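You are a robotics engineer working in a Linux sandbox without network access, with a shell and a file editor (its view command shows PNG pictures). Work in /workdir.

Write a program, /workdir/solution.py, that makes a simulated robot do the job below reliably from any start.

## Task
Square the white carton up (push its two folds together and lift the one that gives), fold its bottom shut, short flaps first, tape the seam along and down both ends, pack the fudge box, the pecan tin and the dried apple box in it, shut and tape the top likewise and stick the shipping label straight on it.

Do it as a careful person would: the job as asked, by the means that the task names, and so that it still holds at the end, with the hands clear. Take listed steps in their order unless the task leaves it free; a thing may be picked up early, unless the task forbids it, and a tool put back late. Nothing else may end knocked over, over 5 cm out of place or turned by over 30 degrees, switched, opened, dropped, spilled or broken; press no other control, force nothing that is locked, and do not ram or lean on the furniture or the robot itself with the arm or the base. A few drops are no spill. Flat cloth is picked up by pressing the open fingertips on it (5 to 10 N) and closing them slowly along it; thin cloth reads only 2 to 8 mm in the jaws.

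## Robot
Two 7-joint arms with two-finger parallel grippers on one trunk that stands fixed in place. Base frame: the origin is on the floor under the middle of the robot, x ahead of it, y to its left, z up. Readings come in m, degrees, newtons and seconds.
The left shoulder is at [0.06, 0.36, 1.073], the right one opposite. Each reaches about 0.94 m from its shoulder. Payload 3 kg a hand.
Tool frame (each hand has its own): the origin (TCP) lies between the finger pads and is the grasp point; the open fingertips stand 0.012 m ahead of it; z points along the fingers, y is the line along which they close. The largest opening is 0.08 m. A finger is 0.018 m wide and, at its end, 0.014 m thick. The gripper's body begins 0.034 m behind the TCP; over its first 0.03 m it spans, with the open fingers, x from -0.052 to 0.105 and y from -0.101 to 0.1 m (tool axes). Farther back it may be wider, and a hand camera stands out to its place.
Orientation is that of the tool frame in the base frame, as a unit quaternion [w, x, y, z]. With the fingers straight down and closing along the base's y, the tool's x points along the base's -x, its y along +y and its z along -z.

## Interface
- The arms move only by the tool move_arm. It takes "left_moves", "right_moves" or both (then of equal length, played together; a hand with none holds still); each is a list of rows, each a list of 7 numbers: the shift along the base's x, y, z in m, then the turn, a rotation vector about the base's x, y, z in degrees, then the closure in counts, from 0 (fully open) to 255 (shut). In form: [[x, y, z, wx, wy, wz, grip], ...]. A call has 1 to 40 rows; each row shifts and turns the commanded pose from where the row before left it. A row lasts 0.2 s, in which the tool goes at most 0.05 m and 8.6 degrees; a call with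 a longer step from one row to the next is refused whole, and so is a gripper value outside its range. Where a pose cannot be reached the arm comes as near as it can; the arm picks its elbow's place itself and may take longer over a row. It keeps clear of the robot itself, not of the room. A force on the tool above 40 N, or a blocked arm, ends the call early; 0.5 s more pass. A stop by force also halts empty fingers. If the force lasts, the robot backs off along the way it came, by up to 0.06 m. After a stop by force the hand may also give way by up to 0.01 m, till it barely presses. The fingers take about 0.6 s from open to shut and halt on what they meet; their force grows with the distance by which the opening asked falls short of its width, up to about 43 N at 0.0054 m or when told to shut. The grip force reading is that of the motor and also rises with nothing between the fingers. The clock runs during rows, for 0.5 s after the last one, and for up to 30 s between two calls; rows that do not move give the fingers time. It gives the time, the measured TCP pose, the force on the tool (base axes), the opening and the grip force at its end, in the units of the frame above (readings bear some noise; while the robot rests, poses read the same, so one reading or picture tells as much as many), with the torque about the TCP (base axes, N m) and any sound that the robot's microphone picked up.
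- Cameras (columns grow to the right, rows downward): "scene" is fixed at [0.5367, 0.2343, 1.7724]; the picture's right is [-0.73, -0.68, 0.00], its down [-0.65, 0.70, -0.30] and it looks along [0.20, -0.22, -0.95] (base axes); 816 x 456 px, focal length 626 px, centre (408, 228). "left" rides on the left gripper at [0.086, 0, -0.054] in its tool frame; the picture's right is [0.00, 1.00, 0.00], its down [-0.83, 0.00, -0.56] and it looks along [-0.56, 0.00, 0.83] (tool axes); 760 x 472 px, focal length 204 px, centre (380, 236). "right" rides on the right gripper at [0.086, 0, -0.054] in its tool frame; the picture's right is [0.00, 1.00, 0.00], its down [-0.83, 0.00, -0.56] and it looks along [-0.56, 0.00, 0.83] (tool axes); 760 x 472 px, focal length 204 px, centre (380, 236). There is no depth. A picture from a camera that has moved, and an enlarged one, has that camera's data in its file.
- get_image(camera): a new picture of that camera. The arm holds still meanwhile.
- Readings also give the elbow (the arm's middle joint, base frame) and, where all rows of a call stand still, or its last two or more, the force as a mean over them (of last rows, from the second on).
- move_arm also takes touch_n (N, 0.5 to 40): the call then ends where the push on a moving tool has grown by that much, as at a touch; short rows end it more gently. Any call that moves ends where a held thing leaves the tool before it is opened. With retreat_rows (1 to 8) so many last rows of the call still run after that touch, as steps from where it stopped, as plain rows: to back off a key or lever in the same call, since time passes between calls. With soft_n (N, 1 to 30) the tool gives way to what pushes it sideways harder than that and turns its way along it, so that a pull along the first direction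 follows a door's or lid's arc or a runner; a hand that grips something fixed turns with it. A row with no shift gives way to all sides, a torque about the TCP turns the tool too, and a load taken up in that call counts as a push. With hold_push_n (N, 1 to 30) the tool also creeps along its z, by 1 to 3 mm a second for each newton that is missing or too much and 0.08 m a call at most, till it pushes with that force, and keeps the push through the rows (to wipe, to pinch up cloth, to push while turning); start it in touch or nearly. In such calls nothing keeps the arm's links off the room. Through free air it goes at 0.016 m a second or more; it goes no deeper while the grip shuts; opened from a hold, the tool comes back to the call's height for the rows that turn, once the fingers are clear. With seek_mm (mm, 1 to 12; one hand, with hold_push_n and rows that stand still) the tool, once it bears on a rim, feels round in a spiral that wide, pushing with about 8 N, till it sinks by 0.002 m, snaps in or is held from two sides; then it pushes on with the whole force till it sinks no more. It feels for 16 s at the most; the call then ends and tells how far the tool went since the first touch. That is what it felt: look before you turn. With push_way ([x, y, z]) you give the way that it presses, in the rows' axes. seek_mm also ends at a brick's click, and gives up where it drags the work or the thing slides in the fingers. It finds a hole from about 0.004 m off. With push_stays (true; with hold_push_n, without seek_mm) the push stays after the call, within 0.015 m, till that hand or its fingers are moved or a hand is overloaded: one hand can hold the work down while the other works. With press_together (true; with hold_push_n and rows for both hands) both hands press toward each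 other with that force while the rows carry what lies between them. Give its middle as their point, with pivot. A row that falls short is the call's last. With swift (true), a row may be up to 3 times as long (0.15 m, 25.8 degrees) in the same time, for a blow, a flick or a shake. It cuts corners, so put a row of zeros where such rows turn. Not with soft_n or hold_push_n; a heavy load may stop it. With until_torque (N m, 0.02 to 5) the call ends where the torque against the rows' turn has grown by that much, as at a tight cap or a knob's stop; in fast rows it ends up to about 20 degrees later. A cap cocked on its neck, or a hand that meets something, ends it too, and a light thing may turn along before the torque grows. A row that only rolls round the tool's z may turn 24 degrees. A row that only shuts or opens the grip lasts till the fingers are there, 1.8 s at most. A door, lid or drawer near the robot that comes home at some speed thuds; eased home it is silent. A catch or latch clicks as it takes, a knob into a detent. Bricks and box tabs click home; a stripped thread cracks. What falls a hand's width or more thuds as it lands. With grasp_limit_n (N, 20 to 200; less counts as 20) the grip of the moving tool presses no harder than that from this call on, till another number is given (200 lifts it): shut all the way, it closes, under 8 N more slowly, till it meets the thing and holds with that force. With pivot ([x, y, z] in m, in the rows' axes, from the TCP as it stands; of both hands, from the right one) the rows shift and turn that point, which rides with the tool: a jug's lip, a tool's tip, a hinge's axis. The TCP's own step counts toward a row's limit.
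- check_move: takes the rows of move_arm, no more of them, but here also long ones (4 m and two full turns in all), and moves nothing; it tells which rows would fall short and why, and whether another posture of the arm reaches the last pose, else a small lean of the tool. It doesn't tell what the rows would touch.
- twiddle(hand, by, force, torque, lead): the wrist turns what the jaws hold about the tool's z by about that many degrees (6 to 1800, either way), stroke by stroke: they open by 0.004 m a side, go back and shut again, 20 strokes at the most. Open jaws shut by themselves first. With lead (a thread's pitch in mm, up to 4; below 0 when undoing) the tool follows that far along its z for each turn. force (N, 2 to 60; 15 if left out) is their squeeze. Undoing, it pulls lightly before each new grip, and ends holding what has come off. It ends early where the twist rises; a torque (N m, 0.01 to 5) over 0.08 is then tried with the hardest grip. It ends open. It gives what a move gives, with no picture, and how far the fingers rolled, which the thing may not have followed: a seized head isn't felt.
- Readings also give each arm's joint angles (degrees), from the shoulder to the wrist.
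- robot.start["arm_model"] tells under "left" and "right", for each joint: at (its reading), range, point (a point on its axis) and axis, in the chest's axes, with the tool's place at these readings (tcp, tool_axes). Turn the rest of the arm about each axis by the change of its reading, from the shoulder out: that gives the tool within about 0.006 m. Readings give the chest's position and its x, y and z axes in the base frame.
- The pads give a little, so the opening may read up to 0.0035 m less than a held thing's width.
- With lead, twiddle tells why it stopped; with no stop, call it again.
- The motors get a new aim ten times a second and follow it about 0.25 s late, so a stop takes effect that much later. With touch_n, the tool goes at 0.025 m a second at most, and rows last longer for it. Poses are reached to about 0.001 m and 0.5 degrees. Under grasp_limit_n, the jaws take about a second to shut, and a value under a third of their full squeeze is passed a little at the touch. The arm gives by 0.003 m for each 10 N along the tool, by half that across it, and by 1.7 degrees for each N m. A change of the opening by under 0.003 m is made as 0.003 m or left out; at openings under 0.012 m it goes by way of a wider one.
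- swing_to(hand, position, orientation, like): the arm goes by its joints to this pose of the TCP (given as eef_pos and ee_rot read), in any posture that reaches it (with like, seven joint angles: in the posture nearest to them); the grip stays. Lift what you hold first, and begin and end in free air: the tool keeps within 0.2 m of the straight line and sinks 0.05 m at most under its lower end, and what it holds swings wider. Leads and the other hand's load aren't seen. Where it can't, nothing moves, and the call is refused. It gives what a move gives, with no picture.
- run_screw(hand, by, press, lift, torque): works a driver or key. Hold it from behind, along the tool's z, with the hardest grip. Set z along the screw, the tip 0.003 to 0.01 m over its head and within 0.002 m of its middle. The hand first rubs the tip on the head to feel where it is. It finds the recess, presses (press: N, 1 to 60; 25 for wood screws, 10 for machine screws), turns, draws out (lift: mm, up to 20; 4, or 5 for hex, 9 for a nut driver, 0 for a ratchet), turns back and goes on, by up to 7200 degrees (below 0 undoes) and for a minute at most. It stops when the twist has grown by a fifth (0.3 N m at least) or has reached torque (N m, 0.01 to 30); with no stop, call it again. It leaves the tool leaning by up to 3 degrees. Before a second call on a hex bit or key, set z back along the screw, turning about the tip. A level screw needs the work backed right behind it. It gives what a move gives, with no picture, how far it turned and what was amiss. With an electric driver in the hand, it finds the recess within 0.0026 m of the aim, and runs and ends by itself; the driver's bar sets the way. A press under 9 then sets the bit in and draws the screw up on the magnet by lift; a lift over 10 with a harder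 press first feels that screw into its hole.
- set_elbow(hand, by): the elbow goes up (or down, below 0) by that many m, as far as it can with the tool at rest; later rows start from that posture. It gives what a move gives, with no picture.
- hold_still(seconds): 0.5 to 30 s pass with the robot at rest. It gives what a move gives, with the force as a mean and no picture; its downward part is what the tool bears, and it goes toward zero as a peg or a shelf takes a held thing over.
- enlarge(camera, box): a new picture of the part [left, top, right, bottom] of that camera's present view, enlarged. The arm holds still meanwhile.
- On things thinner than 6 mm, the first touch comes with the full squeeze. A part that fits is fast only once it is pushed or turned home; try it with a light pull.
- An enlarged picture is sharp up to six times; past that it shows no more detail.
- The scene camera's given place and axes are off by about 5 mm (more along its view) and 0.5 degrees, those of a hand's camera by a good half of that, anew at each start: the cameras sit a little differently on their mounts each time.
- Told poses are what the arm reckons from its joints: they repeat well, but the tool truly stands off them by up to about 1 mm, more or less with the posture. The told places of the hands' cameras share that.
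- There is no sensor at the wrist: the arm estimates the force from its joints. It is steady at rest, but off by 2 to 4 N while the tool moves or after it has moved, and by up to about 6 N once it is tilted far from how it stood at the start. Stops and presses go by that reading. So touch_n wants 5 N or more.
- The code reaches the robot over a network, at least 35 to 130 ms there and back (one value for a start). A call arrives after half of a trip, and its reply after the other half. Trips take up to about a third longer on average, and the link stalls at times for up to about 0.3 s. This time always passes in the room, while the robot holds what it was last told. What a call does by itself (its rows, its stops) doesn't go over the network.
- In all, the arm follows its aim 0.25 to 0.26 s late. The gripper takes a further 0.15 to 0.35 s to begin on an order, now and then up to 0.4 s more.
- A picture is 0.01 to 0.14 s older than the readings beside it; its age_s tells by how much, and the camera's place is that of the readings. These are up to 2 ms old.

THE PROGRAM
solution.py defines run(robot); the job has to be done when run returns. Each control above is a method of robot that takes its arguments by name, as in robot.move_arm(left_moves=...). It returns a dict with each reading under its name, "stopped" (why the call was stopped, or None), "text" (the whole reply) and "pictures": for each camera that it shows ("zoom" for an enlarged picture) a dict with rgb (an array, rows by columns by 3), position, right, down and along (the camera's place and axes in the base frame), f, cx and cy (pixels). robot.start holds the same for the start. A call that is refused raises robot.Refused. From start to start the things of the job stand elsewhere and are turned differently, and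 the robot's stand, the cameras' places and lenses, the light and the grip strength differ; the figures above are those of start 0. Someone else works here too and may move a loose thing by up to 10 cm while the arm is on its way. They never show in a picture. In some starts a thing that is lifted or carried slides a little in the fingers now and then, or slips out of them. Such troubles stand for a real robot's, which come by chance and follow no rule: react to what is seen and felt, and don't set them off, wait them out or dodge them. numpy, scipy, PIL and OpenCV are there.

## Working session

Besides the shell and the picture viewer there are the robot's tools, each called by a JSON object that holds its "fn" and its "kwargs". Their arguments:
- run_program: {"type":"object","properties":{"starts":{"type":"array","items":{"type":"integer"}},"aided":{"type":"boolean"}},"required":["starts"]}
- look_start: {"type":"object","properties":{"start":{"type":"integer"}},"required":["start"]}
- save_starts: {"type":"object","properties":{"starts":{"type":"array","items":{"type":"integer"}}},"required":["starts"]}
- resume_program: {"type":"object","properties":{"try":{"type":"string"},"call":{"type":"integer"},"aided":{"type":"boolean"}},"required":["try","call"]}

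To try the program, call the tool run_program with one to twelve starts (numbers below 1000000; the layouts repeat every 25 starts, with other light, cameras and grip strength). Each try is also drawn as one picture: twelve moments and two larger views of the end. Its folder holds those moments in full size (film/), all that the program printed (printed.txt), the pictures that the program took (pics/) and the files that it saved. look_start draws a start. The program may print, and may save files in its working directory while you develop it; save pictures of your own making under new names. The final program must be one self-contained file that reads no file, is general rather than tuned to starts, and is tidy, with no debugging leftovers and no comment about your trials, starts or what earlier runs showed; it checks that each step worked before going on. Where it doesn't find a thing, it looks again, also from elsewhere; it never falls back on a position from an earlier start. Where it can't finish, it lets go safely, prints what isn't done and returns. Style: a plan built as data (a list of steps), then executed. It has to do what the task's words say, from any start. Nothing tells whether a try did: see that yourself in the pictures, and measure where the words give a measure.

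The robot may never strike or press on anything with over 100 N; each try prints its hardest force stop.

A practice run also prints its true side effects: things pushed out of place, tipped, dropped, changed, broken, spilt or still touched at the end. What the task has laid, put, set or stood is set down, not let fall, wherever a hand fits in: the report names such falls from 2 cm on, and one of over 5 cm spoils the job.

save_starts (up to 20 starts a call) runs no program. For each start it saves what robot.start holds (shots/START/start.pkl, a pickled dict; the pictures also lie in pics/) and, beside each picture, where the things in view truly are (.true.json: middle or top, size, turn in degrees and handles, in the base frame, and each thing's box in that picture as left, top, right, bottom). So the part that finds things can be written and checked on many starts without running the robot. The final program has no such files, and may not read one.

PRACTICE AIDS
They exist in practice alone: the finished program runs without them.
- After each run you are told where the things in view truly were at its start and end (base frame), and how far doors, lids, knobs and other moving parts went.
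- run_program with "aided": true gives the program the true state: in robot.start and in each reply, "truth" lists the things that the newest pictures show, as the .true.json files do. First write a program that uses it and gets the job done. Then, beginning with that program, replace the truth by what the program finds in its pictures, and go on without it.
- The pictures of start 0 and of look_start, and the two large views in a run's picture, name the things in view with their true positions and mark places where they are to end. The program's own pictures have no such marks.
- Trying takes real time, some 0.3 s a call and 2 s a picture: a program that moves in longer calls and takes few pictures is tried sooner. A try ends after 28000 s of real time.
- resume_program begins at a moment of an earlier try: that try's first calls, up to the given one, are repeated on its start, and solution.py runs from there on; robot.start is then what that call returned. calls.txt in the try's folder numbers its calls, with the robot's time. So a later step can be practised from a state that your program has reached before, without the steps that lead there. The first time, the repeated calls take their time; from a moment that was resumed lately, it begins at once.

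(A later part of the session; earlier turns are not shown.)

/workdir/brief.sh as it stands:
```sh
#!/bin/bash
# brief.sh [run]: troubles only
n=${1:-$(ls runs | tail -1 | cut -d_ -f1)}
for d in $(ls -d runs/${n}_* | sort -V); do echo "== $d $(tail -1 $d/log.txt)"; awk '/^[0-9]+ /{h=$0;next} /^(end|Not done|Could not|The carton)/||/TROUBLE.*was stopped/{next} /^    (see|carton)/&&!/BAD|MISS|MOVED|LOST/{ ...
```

{"fn": "run_program", "kwargs": {"starts": [151,152,153,154,155,156,157,158,159,160,161,162], "aided": true}}

```text
start 151: the program ran to its end; ended at 968 s after 468 calls; force stops 0; side effects: none; picture: runs/073_start151/film.png
truly, at the start (base frame, m): fudge box middle [0.624, -0.191, 0.758], turned -142.0 degrees; white carton inside top [0.709, 0.248, 0.818], turned -92.0 degrees; pecan tin middle [0.819, -0.344, 0.771], turned 78.0 degrees; dried apple box middle [0.624, -0.34, 0.76], turned -170.0 degrees; shipping label middle [0.768, -0.2, 0.815], turned -109.0 degrees; label feeder middle [0.792, -0.208, 0.777], turned -109.0 degrees; white carton left bottom flap middle [0.67, 0.285, 0.748], turned to 0.0 degrees (shut 90.0, open 0.0); white carton front bottom flap middle [0.665, 0.25, 0.742], turned to 0.0 degrees (shut 90.0, open 0.0); white carton left wall middle [0.755, 0.282, 0.748], turned to 2.0 degrees (shut 90.0, open 0.0); white carton right bottom flap middle [0.663, 0.065, 0.744], turned to -0.0 degrees (shut 90.0, open 0.0); white carton back bottom flap middle [0.66, 0.1, 0.751], turned to 0.0 degrees (shut 90.0, open 0.0); white carton right wall middle [0.748, 0.062, 0.744], turned to 2.0 degrees (shut 90.0, open 0.0); white carton left top flap middle [0.84, 0.279, 0.748], turned to 0.0 degrees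 (shut 90.0, open 0.0); white carton front top flap middle [0.842, 0.244, 0.742], turned to 0.0 degrees (shut 90.0, open 0.0); white carton back wall middle [0.749, 0.097, 0.751], turned to 178.0 degrees (shut 90.0, open 0.0)
truly, at the end (base frame, m): white carton middle [0.765, 0.126, 0.792], turned -94.0 degrees; shipping label middle [0.661, 0.116, 0.845], turned -4.0 degrees; white carton right top flap middle [0.681, 0.055, 0.839], turned to 89.9 degrees (shut 90.0, open 0.0); white carton left top flap middle [0.695, 0.202, 0.839], turned to 89.9 degrees (shut 90.0, open 0.0); white carton right wall middle [0.68, 0.017, 0.792], turned to 87.4 degrees (shut 90.0, open 0.0); white carton left wall middle [0.697, 0.24, 0.792], turned to 87.4 degrees (shut 90.0, open 0.0); white carton back top flap middle [0.65, 0.128, 0.843], turned to 90.2 degrees (shut 90.0, open 0.0); white carton front top flap middle [0.727, 0.129, 0.843], turned to 90.2 degrees (shut 90.0, open 0.0); blue tape gun middle [0.882, 0.47, 0.769], turned -20.0 degrees; white carton back wall middle [0.612, 0.131, 0.792], turned to 92.6 degrees (shut 90.0, open 0.0); label feeder middle [0.793, -0.208, 0.777], turned -109.0 degrees; white carton back bottom flap middle [0.65, 0.128, 0.742], turned to 90.0 degrees (shut 90.0, open 0.0); white carton front bottom flap middle [0.727, 0.129, 0.742], turned to 90.0 degrees (shut 90.0, open 0.0)
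truly, parts that move: white carton left bottom flap turns from 90 (shut) to 0 (open) degrees: 0 at the start, 0 to 109.2 on the way, 89.7 at the end; white carton front bottom flap turns from 90 (shut) to 0 (open) degrees: 0 at the start, -3.6 to 90.3 on the way, 90 at the end; white carton left wall turns from 90 (shut) to 0 (open) degrees: 2 at the start, 2 to 92.9 on the way, 87.4 at the end; white carton right bottom flap turns from 90 (shut) to 0 (open) degrees: -0 at the start, -0 to 107.7 on the way, 89.7 at the end; white carton back bottom flap turns from 90 (shut) to 0 (open) degrees: 0 at the start, -2.7 to 90.3 on the way, 90 at the end; white carton right wall turns from 90 (shut) to 0 (open) degrees: 2 at the start, 2 to 87.5 on the way, 87.4 at the end; white carton left top flap turns from 90 (shut) to 0 (open) degrees: 0 at the start, -126.6 to 101.4 on the way, 89.9 at the end; white carton front top flap turns from 90 (shut) to 0 (open) degrees: 0 at the start, -36.4 to 90.3 on the way, 90.2 at the end

start 152: the program ran to its end; ended at 1182 s after 566 calls; force stops 1, the hardest at 40 N; side effects: none; picture: runs/073_start152/film.png
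truly, at the start (base frame, m): fudge box middle [0.629, -0.02, 0.758], turned -164.0 degrees; white carton inside top [0.524, 0.365, 0.818], turned -68.0 degrees; pecan tin middle [0.693, -0.165, 0.771], turned 56.0 degrees; dried apple box middle [0.901, -0.071, 0.76], turned 11.0 degrees; shipping label middle [0.82, 0.047, 0.815], turned -64.0 degrees; white carton left bottom flap middle [0.473, 0.383, 0.748], turned to 0.0 degrees (shut 90.0, open 0.0); white carton left wall middle [0.552, 0.415, 0.748], turned to 2.0 degrees (shut 90.0, open 0.0); white carton front bottom flap middle [0.483, 0.349, 0.742], turned to 0.0 degrees (shut 90.0, open 0.0); white carton left top flap middle [0.63, 0.447, 0.748], turned to 0.0 degrees (shut 90.0, open 0.0); white carton front top flap middle [0.647, 0.416, 0.742], turned to 0.0 degrees (shut 90.0, open 0.0); blue tape gun middle [0.6, 0.641, 0.769], turned 4.0 degrees; white carton back bottom flap middle [0.539, 0.21, 0.751], turned to 0.0 degrees (shut 90.0, open 0.0); white carton back wall middle [0.621, 0.243, 0.751], turned to 178.0 degrees (shut 90.0, open 0.0); white carton back top flap middle [0.704, 0.277, 0.751], turned to 0.0 degrees (shut 90.0, open 0.0); white carton right bottom flap middle [0.556, 0.179, 0.744], turned to -0.0 degrees (shut 90.0, open 0.0); white carton right wall middle [0.635, 0.211, 0.744], turned to 2.0 degrees (shut 90.0, open 0.0)
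truly, at the end (base frame, m): white carton middle [0.711, 0.168, 0.792], turned -97.0 degrees; shipping label middle [0.604, 0.163, 0.845], turned -7.0 degrees; white carton left top flap middle [0.645, 0.248, 0.839], turned to 89.9 degrees (shut 90.0, open 0.0); white carton right top flap middle [0.623, 0.102, 0.839], turned to 89.9 degrees (shut 90.0, open 0.0); white carton left wall middle [0.648, 0.286, 0.792], turned to 87.4 degrees (shut 90.0, open 0.0); white carton right wall middle [0.62, 0.064, 0.792], turned to 87.4 degrees (shut 90.0, open 0.0); white carton back top flap middle [0.595, 0.176, 0.843], turned to 90.2 degrees (shut 90.0, open 0.0); white carton front top flap middle [0.673, 0.173, 0.843], turned to 90.2 degrees (shut 90.0, open 0.0); white carton back wall middle [0.557, 0.181, 0.792], turned to 92.6 degrees (shut 90.0, open 0.0); blue tape gun middle [0.601, 0.641, 0.769], turned 5.0 degrees; white carton back bottom flap middle [0.595, 0.176, 0.742], turned to 90.0 degrees (shut 90.0, open 0.0); white carton front bottom flap middle [0.673, 0.173, 0.742], turned to 90.0 degrees (shut 90.0, open 0.0); leaflet middle [1.034, 0.274, 0.873], turned -81.0 degrees; label feeder middle [0.844, 0.058, 0.777], turned -64.0 degrees
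truly, parts that move: white carton left bottom flap turns from 90 (shut) to 0 (open) degrees: 0 at the start, 0 to 108.4 on the way, 89.7 at the end; white carton left wall turns from 90 (shut) to 0 (open) degrees: 2 at the start, 2 to 93.8 on the way, 87.4 at the end; white carton front bottom flap turns from 90 (shut) to 0 (open) degrees: 0 at the start, -3.8 to 90.3 on the way, 90 at the end; white carton left top flap turns from 90 (shut) to 0 (open) degrees: 0 at the start, -125.8 to 100.9 on the way, 89.9 at the end; white carton front top flap turns from 90 (shut) to 0 (open) degrees: 0 at the start, -36.1 to 90.3 on the way, 90.2 at the end; white carton back bottom flap turns from 90 (shut) to 0 (open) degrees: 0 at the start, -5.5 to 90.3 on the way, 90 at the end; white carton back wall turns from 90 (shut) to 0 (open) degrees: 178 at the start, 86.2 to 178 on the way, 92.6 at the end; white carton back top flap turns from 90 (shut) to 0 (open) degrees: 0 at the start, -25 to 90.3 on the way, 90.2 at the end

start 153: the program ran to its end; ended at 1117 s after 563 calls; force stops 0; side effects: none; picture: runs/073_start153/film.png
truly, at the start (base frame, m): fudge box middle [0.703, -0.184, 0.758], turned -90.0 degrees; white carton inside top [0.608, 0.314, 0.818], turned -81.0 degrees; pecan tin middle [0.62, -0.035, 0.771], turned -77.0 degrees; dried apple box middle [0.596, -0.154, 0.76], turned 66.0 degrees; shipping label middle [0.79, -0.132, 0.815], turned -90.0 degrees; white carton left bottom flap middle [0.563, 0.342, 0.748], turned to 0.0 degrees (shut 90.0, open 0.0); white carton front bottom flap middle [0.565, 0.307, 0.742], turned to 0.0 degrees (shut 90.0, open 0.0); white carton back bottom flap middle [0.587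, 0.159, 0.751], turned to 0.0 degrees (shut 90.0, open 0.0); label feeder middle [0.816, -0.132, 0.777], turned -90.0 degrees; white carton left wall middle [0.647, 0.355, 0.748], turned to 2.0 degrees (shut 90.0, open 0.0); white carton right bottom flap middle [0.596, 0.125, 0.744], turned to -0.0 degrees (shut 90.0, open 0.0); white carton back wall middle [0.675, 0.172, 0.751], turned to 178.0 degrees (shut 90.0, open 0.0); white carton right wall middle [0.68, 0.137, 0.744], turned to 2.0 degrees (shut 90.0, open 0.0)
truly, at the end (base frame, m): white carton middle [0.714, 0.107, 0.792], turned -94.0 degrees; shipping label middle [0.608, 0.099, 0.845], turned -4.0 degrees; white carton right top flap middle [0.631, 0.038, 0.839], turned to 89.9 degrees (shut 90.0, open 0.0); white carton left top flap middle [0.643, 0.185, 0.839], turned to 89.9 degrees (shut 90.0, open 0.0); white carton right wall middle [0.629, 0.0, 0.792], turned to 89.3 degrees (shut 90.0, open 0.0); white carton left wall middle [0.646, 0.223, 0.792], turned to 89.3 degrees (shut 90.0, open 0.0); white carton back top flap middle [0.599, 0.114, 0.843], turned to 90.2 degrees (shut 90.0, open 0.0); white carton front top flap middle [0.676, 0.109, 0.843], turned to 90.2 degrees (shut 90.0, open 0.0); white carton back wall middle [0.561, 0.116, 0.792], turned to 90.7 degrees (shut 90.0, open 0.0); label feeder middle [0.816, -0.132, 0.777], turned -90.0 degrees; leaflet middle [0.983, 0.249, 0.873], turned -78.0 degrees; blue tape gun middle [0.763, 0.655, 0.769], turned -20.0 degrees
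truly, parts that move: white carton left bottom flap turns from 90 (shut) to 0 (open) degrees: 0 at the start, 0 to 108.5 on the way, 89.7 at the end; white carton front bottom flap turns from 90 (shut) to 0 (open) degrees: 0 at the start, -4 to 90.3 on the way, 90 at the end; white carton back bottom flap turns from 90 (shut) to 0 (open) degrees: 0 at the start, -6.4 to 90.3 on the way, 90 at the end; white carton left wall turns from 90 (shut) to 0 (open) degrees: 2 at the start, 2 to 93.4 on the way, 89.3 at the end; white carton right bottom flap turns from 90 (shut) to 0 (open) degrees: -0 at the start, -0 to 107 on the way, 89.7 at the end; white carton back wall turns from 90 (shut) to 0 (open) degrees: 178 at the start, 86.6 to 178 on the way, 90.7 at the end; white carton right wall turns from 90 (shut) to 0 (open) degrees: 2 at the start, 2 to 93.4 on the way, 89.3 at the end; white carton left top flap turns from 90 (shut) to 0 (open) degrees: 0 at the start, -128.2 to 101 on the way, 89.9 at the end

start 154: the program ran to its end; ended at 1060 s after 527 calls; force stops 0; side effects: none; picture: runs/073_start154/film.png
truly, at the start (base frame, m): fudge box middle [0.615, -0.163, 0.758], turned -93.0 degrees; white carton inside top [0.717, 0.188, 0.818], turned -97.0 degrees; pecan tin middle [0.81, -0.303, 0.771], turned -7.0 degrees; dried apple box middle [0.56, -0.269, 0.76], turned 176.0 degrees; shipping label middle [0.822, -0.202, 0.815], turned -97.0 degrees; white carton left bottom flap middle [0.681, 0.227, 0.748], turned to 0.0 degrees (shut 90.0, open 0.0); white carton front bottom flap middle [0.673, 0.193, 0.742], turned to 0.0 degrees (shut 90.0, open 0.0); label feeder middle [0.848, -0.205, 0.777], turned -97.0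 degrees; white carton back bottom flap middle [0.656, 0.044, 0.751], turned to 0.0 degrees (shut 90.0, open 0.0); white carton left wall middle [0.766, 0.217, 0.748], turned to 2.0 degrees (shut 90.0, open 0.0); white carton right bottom flap middle [0.656, 0.009, 0.744], turned to -0.0 degrees (shut 90.0, open 0.0); white carton right wall middle [0.74, -0.001, 0.744], turned to 2.0 degrees (shut 90.0, open 0.0); white carton back wall middle [0.744, 0.034, 0.751], turned to 178.0 degrees (shut 90.0, open 0.0); white carton back top flap middle [0.832, 0.023, 0.751], turned to 0.0 degrees (shut 90.0, open 0.0)
truly, at the end (base frame, m): white carton middle [0.749, 0.117, 0.792], turned -93.0 degrees; shipping label middle [0.641, 0.11, 0.845], turned -3.0 degrees; white carton right top flap middle [0.667, 0.044, 0.839], turned to 89.9 degrees (shut 90.0, open 0.0); white carton left top flap middle [0.678, 0.191, 0.839], turned to 89.9 degrees (shut 90.0, open 0.0); white carton right wall middle [0.666, 0.006, 0.792], turned to 87.4 degrees (shut 90.0, open 0.0); white carton left wall middle [0.678, 0.23, 0.792], turned to 87.4 degrees (shut 90.0, open 0.0); white carton back top flap middle [0.633, 0.117, 0.843], turned to 90.2 degrees (shut 90.0, open 0.0); blue tape gun middle [0.821, 0.488, 0.769], turned -13.0 degrees; white carton front top flap middle [0.711, 0.119, 0.843], turned to 90.2 degrees (shut 90.0, open 0.0); white carton back wall middle [0.595, 0.119, 0.792], turned to 92.6 degrees (shut 90.0, open 0.0); label feeder middle [0.848, -0.205, 0.777], turned -97.0 degrees
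truly, parts that move: white carton left bottom flap turns from 90 (shut) to 0 (open) degrees: 0 at the start, 0 to 106.8 on the way, 89.7 at the end; white carton front bottom flap turns from 90 (shut) to 0 (open) degrees: 0 at the start, -3 to 90.3 on the way, 90 at the end; white carton back bottom flap turns from 90 (shut) to 0 (open) degrees: 0 at the start, -1.4 to 90.3 on the way, 90 at the end; white carton left wall turns from 90 (shut) to 0 (open) degrees: 2 at the start, 2 to 95.1 on the way, 87.4 at the end; white carton right bottom flap turns from 90 (shut) to 0 (open) degrees: -0 at the start, -0 to 105.6 on the way, 89.7 at the end; white carton right wall turns from 90 (shut) to 0 (open) degrees: 2 at the start, 2 to 87.5 on the way, 87.4 at the end; white carton back wall turns from 90 (shut) to 0 (open) degrees: 178 at the start, 84.9 to 178 on the way, 92.6 at the end; white carton back top flap turns from 90 (shut) to 0 (open) degrees: 0 at the start, -17.4 to 90.3 on the way, 90.2 at the end

start 155: the program ran to its end; ended at 1034 s after 510 calls; force stops 0; side effects: none; picture: runs/073_start155/film.png
truly, at the start (base frame, m): fudge box middle [0.596, -0.203, 0.758], turned 36.0 degrees; white carton inside top [0.717, 0.199, 0.818], turned -96.0 degrees; pecan tin middle [0.799, -0.164, 0.771], turned -176.0 degrees; dried apple box middle [0.595, -0.376, 0.76], turned -44.0 degrees; shipping label middle [0.806, -0.283, 0.815], turned -96.0 degrees; white carton left bottom flap middle [0.68, 0.238, 0.748], turned to 0.0 degrees (shut 90.0, open 0.0); white carton front bottom flap middle [0.673, 0.204, 0.742], turned to 0.0 degrees (shut 90.0, open 0.0); white carton left wall middle [0.765, 0.229, 0.748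], turned to 2.0 degrees (shut 90.0, open 0.0); label feeder middle [0.832, -0.285, 0.777], turned -96.0 degrees; white carton back bottom flap middle [0.657, 0.055, 0.751], turned to 0.0 degrees (shut 90.0, open 0.0); white carton left top flap middle [0.849, 0.221, 0.748], turned to 0.0 degrees (shut 90.0, open 0.0); white carton back wall middle [0.746, 0.045, 0.751], turned to 178.0 degrees (shut 90.0, open 0.0); white carton front top flap middle [0.85, 0.185, 0.742], turned to 0.0 degrees (shut 90.0, open 0.0); blue tape gun middle [0.805, 0.41, 0.769], turned -11.0 degrees; white carton right bottom flap middle [0.658, 0.019, 0.744], turned to -0.0 degrees (shut 90.0, open 0.0); white carton right wall middle [0.742, 0.01, 0.744], turned to 2.0 degrees (shut 90.0, open 0.0)
truly, at the end (base frame, m): white carton middle [0.772, 0.114, 0.792], turned -93.0 degrees; shipping label middle [0.666, 0.11, 0.845], turned -3.0 degrees; white carton right top flap middle [0.69, 0.041, 0.839], turned to 89.9 degrees (shut 90.0, open 0.0); white carton left top flap middle [0.7, 0.188, 0.839], turned to 89.9 degrees (shut 90.0, open 0.0); white carton left wall middle [0.7, 0.226, 0.792], turned to 87.4 degrees (shut 90.0, open 0.0); white carton right wall middle [0.689, 0.003, 0.792], turned to 87.4 degrees (shut 90.0, open 0.0); blue tape gun middle [0.803, 0.411, 0.769], turned -10.0 degrees; white carton back top flap middle [0.656, 0.113, 0.843], turned to 90.2 degrees (shut 90.0, open 0.0); white carton front top flap middle [0.734, 0.116, 0.843], turned to 90.2 degrees (shut 90.0, open 0.0); white carton back wall middle [0.618, 0.115, 0.792], turned to 92.6 degrees (shut 90.0, open 0.0); label feeder middle [0.832, -0.285, 0.777], turned -96.0 degrees; white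 carton front bottom flap middle [0.734, 0.116, 0.742], turned to 90.0 degrees (shut 90.0, open 0.0)
truly, parts that move: white carton left bottom flap turns from 90 (shut) to 0 (open) degrees: 0 at the start, 0 to 109 on the way, 89.7 at the end; white carton front bottom flap turns from 90 (shut) to 0 (open) degrees: 0 at the start, -2.7 to 90.3 on the way, 90 at the end; white carton left wall turns from 90 (shut) to 0 (open) degrees: 2 at the start, 2 to 92.6 on the way, 87.4 at the end; white carton back bottom flap turns from 90 (shut) to 0 (open) degrees: 0 at the start, -1.3 to 90.3 on the way, 90 at the end; white carton left top flap turns from 90 (shut) to 0 (open) degrees: 0 at the start, -127.4 to 101 on the way, 89.9 at the end; white carton back wall turns from 90 (shut) to 0 (open) degrees: 178 at the start, 87.4 to 178 on the way, 92.6 at the end; white carton front top flap turns from 90 (shut) to 0 (open) degrees: 0 at the start, -36.2 to 90.3 on the way, 90.2 at the end; white carton right bottom flap turns from 90 (shut) to 0 (open) degrees: -0 at the start, -0 to 109.4 on the way, 89.7 at the end

start 156: the program ran to its end; ended at 1236 s after 600 calls; force stops 1, the hardest at 41 N; side effects: none; picture: runs/073_start156/film.png
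truly, at the start (base frame, m): fudge box middle [0.694, -0.095, 0.758], turned -122.0 degrees; white carton inside top [0.597, 0.328, 0.818], turned -61.0 degrees; pecan tin middle [0.701, 0.02, 0.771], turned -169.0 degrees; dried apple box middle [0.828, -0.119, 0.76], turned 141.0 degrees; shipping label middle [0.856, 0.036, 0.815], turned -61.0 degrees; white carton left bottom flap middle [0.545, 0.338, 0.748], turned to 0.0 degrees (shut 90.0, open 0.0); white carton front bottom flap middle [0.559, 0.306, 0.742], turned to 0.0 degrees (shut 90.0, open 0.0); white carton left wall middle [0.619, 0.38, 0.748], turned to 2.0 degrees (shut 90.0, open 0.0); white carton left top flap middle [0.693, 0.422, 0.748], turned to 0.0 degrees (shut 90.0, open 0.0); white carton back bottom flap middle [0.632, 0.175, 0.751], turned to 0.0 degrees (shut 90.0, open 0.0); white carton front top flap middle [0.713, 0.393, 0.742], turned to 0.0 degrees (shut 90.0, open 0.0); white carton back wall middle [0.71, 0.219, 0.751], turned to 178.0 degrees (shut 90.0, open 0.0); white carton right bottom flap middle [0.653, 0.147, 0.744], turned to -0.0 degrees (shut 90.0, open 0.0); white carton back top flap middle [0.787, 0.262, 0.751], turned to 0.0 degrees (shut 90.0, open 0.0); blue tape gun middle [0.709, 0.618, 0.769], turned 8.0 degrees
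truly, at the end (base frame, m): white carton middle [0.733, 0.174, 0.792], turned -88.0 degrees; shipping label middle [0.629, 0.156, 0.845], turned 2.0 degrees; white carton right top flap middle [0.657, 0.095, 0.839], turned to 89.9 degrees (shut 90.0, open 0.0); white carton right wall middle [0.66, 0.056, 0.792], turned to 87.4 degrees (shut 90.0, open 0.0); white carton left top flap middle [0.655, 0.242, 0.839], turned to 89.9 degrees (shut 90.0, open 0.0); white carton left wall middle [0.652, 0.28, 0.792], turned to 87.4 degrees (shut 90.0, open 0.0); white carton back top flap middle [0.618, 0.164, 0.843], turned to 90.2 degrees (shut 90.0, open 0.0); white carton front top flap middle [0.695, 0.173, 0.843], turned to 90.2 degrees (shut 90.0, open 0.0); blue tape gun middle [0.709, 0.62, 0.769], turned 9.0 degrees; white carton back wall middle [0.579, 0.163, 0.792], turned to 92.6 degrees (shut 90.0, open 0.0); white carton back bottom flap middle [0.618, 0.164, 0.742], turned to 90.0 degrees (shut 90.0, open 0.0); white carton front bottom flap middle [0.695, 0.173, 0.742], turned to 90.0 degrees (shut 90.0, open 0.0); label feeder middle [0.879, 0.049, 0.777], turned -61.0 degrees; leaflet middle [1.049, 0.373, 0.873], turned -79.0 degrees
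truly, parts that move: white carton left bottom flap turns from 90 (shut) to 0 (open) degrees: 0 at the start, 0 to 107.8 on the way, 89.7 at the end; white carton front bottom flap turns from 90 (shut) to 0 (open) degrees: 0 at the start, -3.2 to 90.3 on the way, 90 at the end; white carton left wall turns from 90 (shut) to 0 (open) degrees: 2 at the start, 2 to 94.3 on the way, 87.4 at the end; white carton left top flap turns from 90 (shut) to 0 (open) degrees: 0 at the start, -126.1 to 100.9 on the way, 89.9 at the end; white carton back bottom flap turns from 90 (shut) to 0 (open) degrees: 0 at the start, -1.1 to 90.3 on the way, 90 at the end; white carton front top flap turns from 90 (shut) to 0 (open) degrees: 0 at the start, -39 to 90.3 on the way, 90.2 at the end; white carton back wall turns from 90 (shut) to 0 (open) degrees: 178 at the start, 85.7 to 178 on the way, 92.6 at the end; white carton right bottom flap turns from 90 (shut) to 0 (open) degrees: -0 at the start, -0 to 106.2 on the way, 89.7 at the end

start 157: the program ran to its end; ended at 1083 s after 528 calls; force stops 0; side effects: none; picture: runs/073_start157/film.png
truly, at the start (base frame, m): fudge box middle [0.704, -0.075, 0.758], turned -59.0 degrees; white carton inside top [0.648, 0.241, 0.818], turned -85.0 degrees; pecan tin middle [0.902, 0.202, 0.771], turned -104.0 degrees; dried apple box middle [0.696, -0.199, 0.76], turned -162.0 degrees; shipping label middle [0.849, -0.073, 0.815], turned -120.0 degrees; white carton left bottom flap middle [0.605, 0.272, 0.748], turned to 0.0 degrees (shut 90.0, open 0.0); white carton left wall middle [0.689, 0.28, 0.748], turned to 2.0 degrees (shut 90.0, open 0.0); white carton front bottom flap middle [0.604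, 0.237, 0.742], turned to 0.0 degrees (shut 90.0, open 0.0); white carton left top flap middle [0.774, 0.288, 0.748], turned to 0.0 degrees (shut 90.0, open 0.0); blue tape gun middle [0.743, 0.563, 0.769], turned -24.0 degrees; white carton back bottom flap middle [0.618, 0.087, 0.751], turned to 0.0 degrees (shut 90.0, open 0.0); white carton front top flap middle [0.781, 0.253, 0.742], turned to 0.0 degrees (shut 90.0, open 0.0); white carton back wall middle [0.706, 0.096, 0.751], turned to 178.0 degrees (shut 90.0, open 0.0); label feeder middle [0.872, -0.086, 0.777], turned -120.0 degrees; white carton back top flap middle [0.795, 0.104, 0.751], turned to 0.0 degrees (shut 90.0, open 0.0)
truly, at the end (base frame, m): white carton middle [0.723, 0.161, 0.792], turned -95.0 degrees; shipping label middle [0.615, 0.153, 0.845], turned -5.0 degrees; white carton right top flap middle [0.639, 0.091, 0.839], turned to 89.9 degrees (shut 90.0, open 0.0); white carton left top flap middle [0.653, 0.237, 0.839], turned to 89.9 degrees (shut 90.0, open 0.0); white carton right wall middle [0.637, 0.052, 0.792], turned to 87.4 degrees (shut 90.0, open 0.0); white carton left wall middle [0.655, 0.275, 0.792], turned to 87.4 degrees (shut 90.0, open 0.0); blue tape gun middle [0.741, 0.557, 0.769], turned -25.0 degrees; white carton back top flap middle [0.607, 0.164, 0.843], turned to 90.2 degrees (shut 90.0, open 0.0); white carton front top flap middle [0.685, 0.164, 0.843], turned to 90.2 degrees (shut 90.0, open 0.0); white carton back wall middle [0.569, 0.167, 0.792], turned to 92.6 degrees (shut 90.0, open 0.0); label feeder middle [0.872, -0.086, 0.777], turned -120.0 degrees
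truly, parts that move: white carton left bottom flap turns from 90 (shut) to 0 (open) degrees: 0 at the start, 0 to 106.3 on the way, 89.7 at the end; white carton left wall turns from 90 (shut) to 0 (open) degrees: 2 at the start, 2 to 94.1 on the way, 87.4 at the end; white carton front bottom flap turns from 90 (shut) to 0 (open) degrees: 0 at the start, -3.7 to 90.3 on the way, 90 at the end; white carton left top flap turns from 90 (shut) to 0 (open) degrees: 0 at the start, -127.1 to 101.4 on the way, 89.9 at the end; white carton back bottom flap turns from 90 (shut) to 0 (open) degrees: 0 at the start, -1.4 to 90.3 on the way, 90 at the end; white carton front top flap turns from 90 (shut) to 0 (open) degrees: 0 at the start, -35.8 to 90.3 on the way, 90.2 at the end; white carton back wall turns from 90 (shut) to 0 (open) degrees: 178 at the start, 85.9 to 178 on the way, 92.6 at the end; white carton back top flap turns from 90 (shut) to 0 (open) degrees: 0 at the start, -27.5 to 90.3 on the way, 90.2 at the end

start 158: the program ran to its end; ended at 1019 s after 503 calls; force stops 0; side effects: none; picture: runs/073_start158/film.png
truly, at the start (base frame, m): fudge box middle [0.796, -0.383, 0.758], turned -105.0 degrees; white carton inside top [0.64, 0.161, 0.818], turned -84.0 degrees; pecan tin middle [0.655, -0.159, 0.771], turned -134.0 degrees; dried apple box middle [0.663, -0.307, 0.76], turned -121.0 degrees; shipping label middle [0.794, -0.209, 0.815], turned -72.0 degrees; white carton left bottom flap middle [0.596, 0.192, 0.748], turned to 0.0 degrees (shut 90.0, open 0.0); white carton front bottom flap middle [0.596, 0.156, 0.742], turned to 0.0 degrees (shut 90.0, open 0.0); white carton left wall middle [0.681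, 0.201, 0.748], turned to 2.0 degrees (shut 90.0, open 0.0); white carton back bottom flap middle [0.612, 0.007, 0.751], turned to 0.0 degrees (shut 90.0, open 0.0); white carton right bottom flap middle [0.62, -0.027, 0.744], turned to -0.0 degrees (shut 90.0, open 0.0); white carton back wall middle [0.7, 0.017, 0.751], turned to 178.0 degrees (shut 90.0, open 0.0); label feeder middle [0.819, -0.201, 0.777], turned -72.0 degrees; white carton left top flap middle [0.765, 0.21, 0.748], turned to 0.0 degrees (shut 90.0, open 0.0); white carton front top flap middle [0.773, 0.175, 0.742], turned to 0.0 degrees (shut 90.0, open 0.0); white carton right wall middle [0.704, -0.018, 0.744], turned to 2.0 degrees (shut 90.0, open 0.0); white carton back top flap middle [0.789, 0.026, 0.751], turned to 0.0 degrees (shut 90.0, open 0.0)
truly, at the end (base frame, m): white carton middle [0.734, 0.129, 0.792], turned -93.0 degrees; shipping label middle [0.63, 0.116, 0.845], turned -4.0 degrees; white carton right top flap middle [0.651, 0.056, 0.839], turned to 89.9 degrees (shut 90.0, open 0.0); white carton left top flap middle [0.663, 0.203, 0.839], turned to 89.9 degrees (shut 90.0, open 0.0); white carton right wall middle [0.651, 0.018, 0.792], turned to 87.4 degrees (shut 90.0, open 0.0); white carton left wall middle [0.664, 0.242, 0.792], turned to 87.4 degrees (shut 90.0, open 0.0); white carton back top flap middle [0.619, 0.129, 0.843], turned to 90.2 degrees (shut 90.0, open 0.0); white carton front top flap middle [0.696, 0.131, 0.843], turned to 90.2 degrees (shut 90.0, open 0.0); blue tape gun middle [0.842, 0.5, 0.769], turned -3.0 degrees; white carton back wall middle [0.581, 0.131, 0.792], turned to 92.6 degrees (shut 90.0, open 0.0); label feeder middle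 [0.819, -0.201, 0.777], turned -72.0 degrees; white carton back bottom flap middle [0.619, 0.129, 0.742], turned to 90.0 degrees (shut 90.0, open 0.0); white carton front bottom flap middle [0.696, 0.131, 0.742], turned to 90.0 degrees (shut 90.0, open 0.0); leaflet middle [0.988, 0.175, 0.873], turned -93.0 degrees
truly, parts that move: white carton left bottom flap turns from 90 (shut) to 0 (open) degrees: 0 at the start, 0 to 108.7 on the way, 89.7 at the end; white carton front bottom flap turns from 90 (shut) to 0 (open) degrees: 0 at the start, -3.6 to 90.3 on the way, 90 at the end; white carton left wall turns from 90 (shut) to 0 (open) degrees: 2 at the start, 2 to 92.7 on the way, 87.4 at the end; white carton back bottom flap turns from 90 (shut) to 0 (open) degrees: 0 at the start, -3.8 to 90.3 on the way, 90 at the end; white carton right bottom flap turns from 90 (shut) to 0 (open) degrees: -0 at the start, -0 to 107.2 on the way, 89.7 at the end; white carton back wall turns from 90 (shut) to 0 (open) degrees: 178 at the start, 87.3 to 178 on the way, 92.6 at the end; white carton left top flap turns from 90 (shut) to 0 (open) degrees: 0 at the start, -127.4 to 101.2 on the way, 89.9 at the end; white carton front top flap turns from 90 (shut) to 0 (open) degrees: 0 at the start, -35.8 to 90.3 on the way, 90.2 at the end

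start 159: the program ran to its end; ended at 1067 s after 520 calls; force stops 0; side effects: none; picture: runs/073_start159/film.png
truly, at the start (base frame, m): fudge box middle [0.588, -0.221, 0.758], turned -84.0 degrees; white carton inside top [0.715, 0.224, 0.818], turned -105.0 degrees; pecan tin middle [0.805, -0.27, 0.771], turned 52.0 degrees; dried apple box middle [0.698, -0.265, 0.76], turned -170.0 degrees; shipping label middle [0.834, -0.15, 0.815], turned -89.0 degrees; white carton back bottom flap middle [0.634, 0.09, 0.751], turned to 0.0 degrees (shut 90.0, open 0.0); white carton front bottom flap middle [0.672, 0.235, 0.742], turned to 0.0 degrees (shut 90.0, open 0.0); white carton left bottom flap middle [0.685, 0.268, 0.748], turned to 0.0 degrees (shut 90.0, open 0.0); white carton right bottom flap middle [0.629, 0.055, 0.744], turned to -0.0 degrees (shut 90.0, open 0.0); white carton back wall middle [0.72, 0.067, 0.751], turned to 178.0 degrees (shut 90.0, open 0.0); white carton left wall middle [0.767, 0.246, 0.748], turned to 2.0 degrees (shut 90.0, open 0.0); white carton right wall middle [0.711, 0.033, 0.744], turned to 2.0 degrees (shut 90.0, open 0.0); white carton back top flap middle [0.806, 0.045, 0.751], turned to 0.0 degrees (shut 90.0, open 0.0); white carton front top flap middle [0.844, 0.19, 0.742], turned to 0.0 degrees (shut 90.0, open 0.0); white carton left top flap middle [0.849, 0.225, 0.748], turned to 0.0 degrees (shut 90.0, open 0.0)
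truly, at the end (base frame, m): white carton middle [0.746, 0.118, 0.792], turned -95.0 degrees; shipping label middle [0.639, 0.109, 0.845], turned -6.0 degrees; white carton right top flap middle [0.661, 0.049, 0.839], turned to 89.9 degrees (shut 90.0, open 0.0); white carton left top flap middle [0.678, 0.195, 0.839], turned to 89.9 degrees (shut 90.0, open 0.0); white carton right wall middle [0.659, 0.01, 0.792], turned to 87.4 degrees (shut 90.0, open 0.0); white carton left wall middle [0.68, 0.233, 0.792], turned to 87.4 degrees (shut 90.0, open 0.0); white carton back top flap middle [0.631, 0.122, 0.843], turned to 90.2 degrees (shut 90.0, open 0.0); blue tape gun middle [0.746, 0.539, 0.769], turned -4.0 degrees; white carton front top flap middle [0.708, 0.122, 0.843], turned to 90.2 degrees (shut 90.0, open 0.0); white carton back wall middle [0.593, 0.126, 0.792], turned to 92.6 degrees (shut 90.0, open 0.0); label feeder middle [0.86, -0.15, 0.777], turned -89.0 degrees; white carton back bottom flap middle [0.631, 0.122, 0.742], turned to 90.0 degrees (shut 90.0, open 0.0); white carton front bottom flap middle [0.708, 0.122, 0.742], turned to 90.0 degrees (shut 90.0, open 0.0)
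truly, parts that move: white carton back bottom flap turns from 90 (shut) to 0 (open) degrees: 0 at the start, -1.8 to 90.3 on the way, 90 at the end; white carton front bottom flap turns from 90 (shut) to 0 (open) degrees: 0 at the start, -2.9 to 90.3 on the way, 90 at the end; white carton left bottom flap turns from 90 (shut) to 0 (open) degrees: 0 at the start, 0 to 110.3 on the way, 89.7 at the end; white carton right bottom flap turns from 90 (shut) to 0 (open) degrees: -0 at the start, -0 to 106.9 on the way, 89.7 at the end; white carton back wall turns from 90 (shut) to 0 (open) degrees: 178 at the start, 84.6 to 178 on the way, 92.6 at the end; white carton left wall turns from 90 (shut) to 0 (open) degrees: 2 at the start, 2 to 95.4 on the way, 87.4 at the end; white carton right wall turns from 90 (shut) to 0 (open) degrees: 2 at the start, 2 to 87.5 on the way, 87.4 at the end; white carton back top flap turns from 90 (shut) to 0 (open) degrees: 0 at the start, -19.9 to 90.3 on the way, 90.2 at the end

start 160: the program ran to its end; ended at 973 s after 495 calls; force stops 0; side effects: none; picture: runs/073_start160/film.png
truly, at the start (base frame, m): fudge box middle [0.633, -0.282, 0.758], turned 72.0 degrees; white carton inside top [0.684, 0.137, 0.818], turned -103.0 degrees; pecan tin middle [0.803, -0.396, 0.771], turned -93.0 degrees; dried apple box middle [0.589, -0.49, 0.76], turned 102.0 degrees; shipping label middle [0.771, -0.23, 0.815], turned -104.0 degrees; white carton left bottom flap middle [0.652, 0.18, 0.748], turned to 0.0 degrees (shut 90.0, open 0.0); white carton front bottom flap middle [0.641, 0.147, 0.742], turned to 0.0 degrees (shut 90.0, open 0.0); white carton back bottom flap middle [0.608, 0.0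, 0.751], turned to 0.0 degrees (shut 90.0, open 0.0); white carton right bottom flap middle [0.604, -0.035, 0.744], turned to -0.0 degrees (shut 90.0, open 0.0); white carton left wall middle [0.735, 0.161, 0.748], turned to 2.0 degrees (shut 90.0, open 0.0); label feeder middle [0.796, -0.236, 0.777], turned -104.0 degrees; white carton right wall middle [0.686, -0.054, 0.744], turned to 2.0 degrees (shut 90.0, open 0.0); white carton back wall middle [0.694, -0.019, 0.751], turned to 178.0 degrees (shut 90.0, open 0.0); white carton left top flap middle [0.818, 0.142, 0.748], turned to 0.0 degrees (shut 90.0, open 0.0); white carton front top flap middle [0.814, 0.107, 0.742], turned to 0.0 degrees (shut 90.0, open 0.0); white carton back top flap middle [0.781, -0.039, 0.751], turned to 0.0 degrees (shut 90.0, open 0.0)
truly, at the end (base frame, m): white carton middle [0.755, 0.114, 0.792], turned -88.0 degrees; shipping label middle [0.653, 0.093, 0.845], turned 2.0 degrees; white carton right top flap middle [0.68, 0.034, 0.839], turned to 89.9 degrees (shut 90.0, open 0.0); white carton left top flap middle [0.677, 0.182, 0.839], turned to 89.9 degrees (shut 90.0, open 0.0); white carton right wall middle [0.682, -0.004, 0.792], turned to 87.4 degrees (shut 90.0, open 0.0); white carton left wall middle [0.674, 0.22, 0.792], turned to 87.4 degrees (shut 90.0, open 0.0); white carton back top flap middle [0.64, 0.104, 0.843], turned to 90.2 degrees (shut 90.0, open 0.0); white carton front top flap middle [0.717, 0.113, 0.843], turned to 90.2 degrees (shut 90.0, open 0.0); label feeder middle [0.796, -0.236, 0.777], turned -104.0 degrees; white carton back wall middle [0.602, 0.102, 0.792], turned to 92.6 degrees (shut 90.0, open 0.0); blue tape gun middle [0.912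, 0.344, 0.769], turned -22.0 degrees; white carton front bottom flap middle [0.717, 0.113, 0.742], turned to 90.0 degrees (shut 90.0, open 0.0)
truly, parts that move: white carton left bottom flap turns from 90 (shut) to 0 (open) degrees: 0 at the start, 0 to 110.4 on the way, 89.7 at the end; white carton front bottom flap turns from 90 (shut) to 0 (open) degrees: 0 at the start, -3 to 90.3 on the way, 90 at the end; white carton back bottom flap turns from 90 (shut) to 0 (open) degrees: 0 at the start, -1.3 to 90.3 on the way, 90 at the end; white carton right bottom flap turns from 90 (shut) to 0 (open) degrees: -0 at the start, -0 to 107.1 on the way, 89.7 at the end; white carton left wall turns from 90 (shut) to 0 (open) degrees: 2 at the start, 2 to 94.7 on the way, 87.4 at the end; white carton right wall turns from 90 (shut) to 0 (open) degrees: 2 at the start, 2 to 87.5 on the way, 87.4 at the end; white carton back wall turns from 90 (shut) to 0 (open) degrees: 178 at the start, 85.3 to 178 on the way, 92.6 at the end; white carton left top flap turns from 90 (shut) to 0 (open) degrees: 0 at the start, -127.6 to 101.4 on the way, 89.9 at the end

start 161: the program ran to its end; ended at 1183 s after 581 calls; force stops 1, the hardest at 41 N; side effects: none; picture: runs/073_start161/film.png
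truly, at the start (base frame, m): fudge box middle [0.7, -0.147, 0.758], turned -40.0 degrees; white carton inside top [0.729, 0.366, 0.818], turned -104.0 degrees; pecan tin middle [0.871, 0.015, 0.771], turned -132.0 degrees; dried apple box middle [0.774, -0.266, 0.76], turned -175.0 degrees; shipping label middle [0.924, -0.132, 0.815], turned -98.0 degrees; white carton left bottom flap middle [0.698, 0.41, 0.748], turned to 0.0 degrees (shut 90.0, open 0.0); white carton front bottom flap middle [0.686, 0.377, 0.742], turned to 0.0 degrees (shut 90.0, open 0.0); white carton back bottom flap middle [0.65, 0.231, 0.751], turned to 0.0 degrees (shut 90.0, open 0.0); white carton left wall middle [0.781, 0.389, 0.748], turned to 2.0 degrees (shut 90.0, open 0.0); white carton right bottom flap middle [0.645, 0.196, 0.744], turned to -0.0 degrees (shut 90.0, open 0.0); label feeder middle [0.95, -0.136, 0.777], turned -98.0 degrees; white carton back wall middle [0.736, 0.21, 0.751], turned to 178.0 degrees (shut 90.0, open 0.0); white carton right wall middle [0.728, 0.175, 0.744], turned to 2.0 degrees (shut 90.0, open 0.0); white carton left top flap middle [0.863, 0.369, 0.748], turned to 0.0 degrees (shut 90.0, open 0.0); white carton front top flap middle [0.859, 0.334, 0.742], turned to 0.0 degrees (shut 90.0, open 0.0); white carton right top flap middle [0.81, 0.155, 0.744], turned to -0.0 degrees (shut 90.0, open 0.0)
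truly, at the end (base frame, m): white carton middle [0.766, 0.094, 0.792], turned -90.0 degrees; shipping label middle [0.664, 0.073, 0.845], turned 0.0 degrees; white carton right top flap middle [0.688, 0.017, 0.839], turned to 89.9 degrees (shut 90.0, open 0.0); white carton left top flap middle [0.692, 0.165, 0.839], turned to 89.9 degrees (shut 90.0, open 0.0); white carton left wall middle [0.69, 0.203, 0.792], turned to 87.4 degrees (shut 90.0, open 0.0); white carton right wall middle [0.689, -0.021, 0.792], turned to 87.4 degrees (shut 90.0, open 0.0); white carton back top flap middle [0.651, 0.088, 0.843], turned to 90.2 degrees (shut 90.0, open 0.0); white carton front top flap middle [0.728, 0.094, 0.843], turned to 90.2 degrees (shut 90.0, open 0.0); white carton back wall middle [0.613, 0.088, 0.792], turned to 92.6 degrees (shut 90.0, open 0.0); blue tape gun middle [0.872, 0.56, 0.769], turned 1.0 degrees; white carton front bottom flap middle [0.728, 0.094, 0.742], turned to 90.0 degrees (shut 90.0, open 0.0); label feeder middle [0.949, -0.135, 0.777], turned -98.0 degrees; leaflet middle [1.099, 0.171, 0.873], turned -96.0 degrees
truly, parts that move: white carton left bottom flap turns from 90 (shut) to 0 (open) degrees: 0 at the start, 0 to 107.6 on the way, 89.7 at the end; white carton front bottom flap turns from 90 (shut) to 0 (open) degrees: 0 at the start, -2.9 to 90.3 on the way, 90 at the end; white carton back bottom flap turns from 90 (shut) to 0 (open) degrees: 0 at the start, -2.9 to 90.3 on the way, 90 at the end; white carton left wall turns from 90 (shut) to 0 (open) degrees: 2 at the start, 2 to 95.4 on the way, 87.4 at the end; white carton right bottom flap turns from 90 (shut) to 0 (open) degrees: -0 at the start, -0 to 105.8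 on the way, 89.7 at the end; white carton back wall turns from 90 (shut) to 0 (open) degrees: 178 at the start, 84.6 to 178 on the way, 92.6 at the end; white carton right wall turns from 90 (shut) to 0 (open) degrees: 2 at the start, 2 to 95.4 on the way, 87.4 at the end; white carton left top flap turns from 90 (shut) to 0 (open) degrees: 0 at the start, -125.9 to 101 on the way, 89.9 at the end

start 162: the program ran to its end; ended at 1128 s after 577 calls; force stops 1, the hardest at 44 N; side effects: none; picture: runs/073_start162/film.png
truly, at the start (base frame, m): fudge box middle [0.677, -0.237, 0.758], turned 3.0 degrees; white carton inside top [0.643, 0.178, 0.818], turned -89.0 degrees; pecan tin middle [0.507, -0.434, 0.771], turned -43.0 degrees; dried apple box middle [0.642, -0.367, 0.76], turned -29.0 degrees; shipping label middle [0.803, -0.216, 0.815], turned -115.0 degrees; white carton left wall middle [0.687, 0.214, 0.748], turned to 2.0 degrees (shut 90.0, open 0.0); white carton left bottom flap middle [0.602, 0.213, 0.748], turned to 0.0 degrees (shut 90.0, open 0.0); white carton front bottom flap middle [0.599, 0.177, 0.742], turned to 0.0 degrees (shut 90.0, open 0.0); white carton left top flap middle [0.772, 0.216, 0.748], turned to 0.0 degrees (shut 90.0, open 0.0); white carton front top flap middle [0.776, 0.18, 0.742], turned to 0.0 degrees (shut 90.0, open 0.0); white carton back wall middle [0.69, 0.029, 0.751], turned to 178.0 degrees (shut 90.0, open 0.0); white carton back bottom flap middle [0.601, 0.027, 0.751], turned to 0.0 degrees (shut 90.0, open 0.0); white carton back top flap middle [0.779, 0.031, 0.751], turned to 0.0 degrees (shut 90.0, open 0.0); white carton right wall middle [0.691, -0.006, 0.744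], turned to 2.0 degrees (shut 90.0, open 0.0); white carton right bottom flap middle [0.606, -0.008, 0.744], turned to -0.0 degrees (shut 90.0, open 0.0); label feeder middle [0.826, -0.227, 0.777], turned -115.0 degrees
truly, at the end (base frame, m): white carton middle [0.738, 0.064, 0.792], turned -98.0 degrees; shipping label middle [0.63, 0.064, 0.845], turned -8.0 degrees; white carton right top flap middle [0.649, -0.001, 0.839], turned to 89.9 degrees (shut 90.0, open 0.0); white carton left top flap middle [0.673, 0.144, 0.839], turned to 89.9 degrees (shut 90.0, open 0.0); white carton right wall middle [0.645, -0.039, 0.792], turned to 87.4 degrees (shut 90.0, open 0.0); white carton left wall middle [0.677, 0.182, 0.792], turned to 87.4 degrees (shut 90.0, open 0.0); white carton back top flap middle [0.623, 0.074, 0.843], turned to 90.2 degrees (shut 90.0, open 0.0); white carton front top flap middle [0.7, 0.069, 0.843], turned to 90.2 degrees (shut 90.0, open 0.0); blue tape gun middle [0.918, 0.401, 0.769], turned -46.0 degrees; white carton back wall middle [0.585, 0.08, 0.792], turned to 92.6 degrees (shut 90.0, open 0.0); label feeder middle [0.827, -0.227, 0.777], turned -115.0 degrees
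truly, parts that move: white carton left wall turns from 90 (shut) to 0 (open) degrees: 2 at the start, 2 to 93.1 on the way, 87.4 at the end; white carton left bottom flap turns from 90 (shut) to 0 (open) degrees: 0 at the start, 0 to 107.7 on the way, 89.7 at the end; white carton front bottom flap turns from 90 (shut) to 0 (open) degrees: 0 at the start, -3.8 to 90.3 on the way, 90 at the end; white carton left top flap turns from 90 (shut) to 0 (open) degrees: 0 at the start, -126.9 to 101 on the way, 89.9 at the end; white carton front top flap turns from 90 (shut) to 0 (open) degrees: 0 at the start, -36.2 to 90.3 on the way, 90.2 at the end; white carton back wall turns from 90 (shut) to 0 (open) degrees: 178 at the start, 86.9 to 178 on the way, 92.6 at the end; white carton back bottom flap turns from 90 (shut) to 0 (open) degrees: 0 at the start, -1.4 to 90.3 on the way, 90 at the end; white carton back top flap turns from 90 (shut) to 0 (open) degrees: 0 at the start, -17.3 to 90.3 on the way, 90.2 at the end
```

```bash
cd /workdir && W=170 ./brief.sh
```

```text
== runs/073_start151 end @468 968s
== runs/073_start152 end @566 1182s
1 make room @3 4s
   ! 47 114s mo drag:1675<clear_table:1689 |l p[607 292 25] w70.0 F[-0 1 2] q[56 47 -46 120 58 39 82] stopped in row 3 (left hand): the force on the tool passed its limit
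15 pack the dried apple box @340 718s
    see 342 dried apple box [1 -0 -0]   MOVED [9 27] -32
   TROUBLE 342 Trouble("the dried apple box can't be reached")
== runs/073_start153 end @563 1117s
4 fold the bottom's short flaps @86 203s
    carton 93 [0.629 0.133 3.592] [87 -1 -0 60 107]  err [9 1 5 -6 -2 0 -2 -2] [0.53 0.01 0.  ] BAD
7 turn the carton round @181 371s
    carton 191 [ 0.625  0.126 90.512] [90 90 90 90 90]  err [0 1 -1 1 -0 -14 0 -104] [0.68 0.02 0.07] BAD
20 tape the other half of the top @436 874s
   TROUBLE 484 Trouble('the tape has not stuck')
== runs/073_start154 end @527 1060s
20 tape the other half of the top @389 792s
   TROUBLE 448 Trouble('the tape has not stuck')
== runs/073_start155 end @510 1034s
8 tape the other half of the bottom @154 314s
   ! 168 338s mo carry:1419<roll_tape:1924 |l p[783 496 95] w0.0 F[-1 -1 1] q[14 51 -35 93 89 49 48] stopped in row 5 (left hand): the held thing left the tool; the comma
== runs/073_start156 end @600 1236s
14 pack the pecan tin @308 654s
    see 314 pecan tin [-0 1 0]   MOVED [27 -79] 0
20 tape the other half of the top @449 948s
   ! 497 1029s mo roll_tape:1939<tape_half:1952 |l p[630 464 203] w22.0 F[-0 0 -0] q[-25 13 5 138 131 55 -94] |r p[668 45 65] w69.8 F[2 1 -0] q[-5 60 39 91 42 31 64] stop
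== runs/073_start157 end @528 1083s
14 pack the pecan tin @265 563s
   ! 273 577s mo take:1404<pack:1992 |l p[757 693 82] w47.5 F[2 -1 -2] q[-2 64 -41 69 56 59 98] stopped in row 2 (left hand): the held thing left the tool; the commanded 
    see 290 pecan tin [1 -2 0]  [0. 0. 0. 0.] LOST? c[0.76  0.691 0.771] size[0.056 0.056 0.062]
15 pack the dried apple box @313 645s
    see 319 dried apple box [0 1 -1]   MOVED [80 26] 2
   TROUBLE 319 Trouble("the dried apple box can't be reached")
== runs/073_start158 end @502 1018s
4 fold the bottom's short flaps @63 148s
    carton 75 [0.672 0.137 3.592] [87 -1 -0 92 92]  err [2 1 1 1 -0 -31 -2 -2] [0.41 0.   0.12] BAD
20 tape the other half of the top @400 811s
   refused 424 swing_to left [-23 17 7 110 85 57 -73] it found no way there; nothing moved
== runs/073_start159 end @520 1067s
18 tape one half of the top @317 664s
   TROUBLE 365 Trouble('the tape has not stuck')
== runs/073_start160 end @495 973s
== runs/073_start161 end @581 1183s
15 pack the dried apple box @289 607s
    see 295 dried apple box [-2 -0 0]   MOVED [-2 81] -2
   TROUBLE 295 Trouble("the dried apple box can't be reached")
18 tape one half of the top @366 756s
   ! 406 832s mo roll_tape:1939<tape_half:1952 |l p[684 300 258] w22.2 F[-2 -3 -4] q[46 13 -40 126 153 26 -113] |r p[692 -46 77] w70.3 F[-1 -5 2] q[-8 52 31 95 52 39 56] 
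18 tape one half of the top @421 857s
    see 429 tape gun [-1 1 0]   MOVED [-17 7] -0
== runs/073_start162 end @577 1128s
14 pack the pecan tin @242 492s
    see 248 pecan tin [0 -0 0]   MOVED [16 51] 0
18 tape one half of the top @316 640s
   TROUBLE 368 Trouble('the tape has not stuck')
18 tape one half of the top @374 739s
   ! 415 813s mo roll_tape:1939<tape_half:1952 |l p[686 338 215] w22.6 F[-1 -3 -1] q[0 16 -5 130 134 49 -94] |r p[646 -71 63] w70.2 F[0 -0 2] q[-24 55 48 111 52 20 52] st
13:13:16
```

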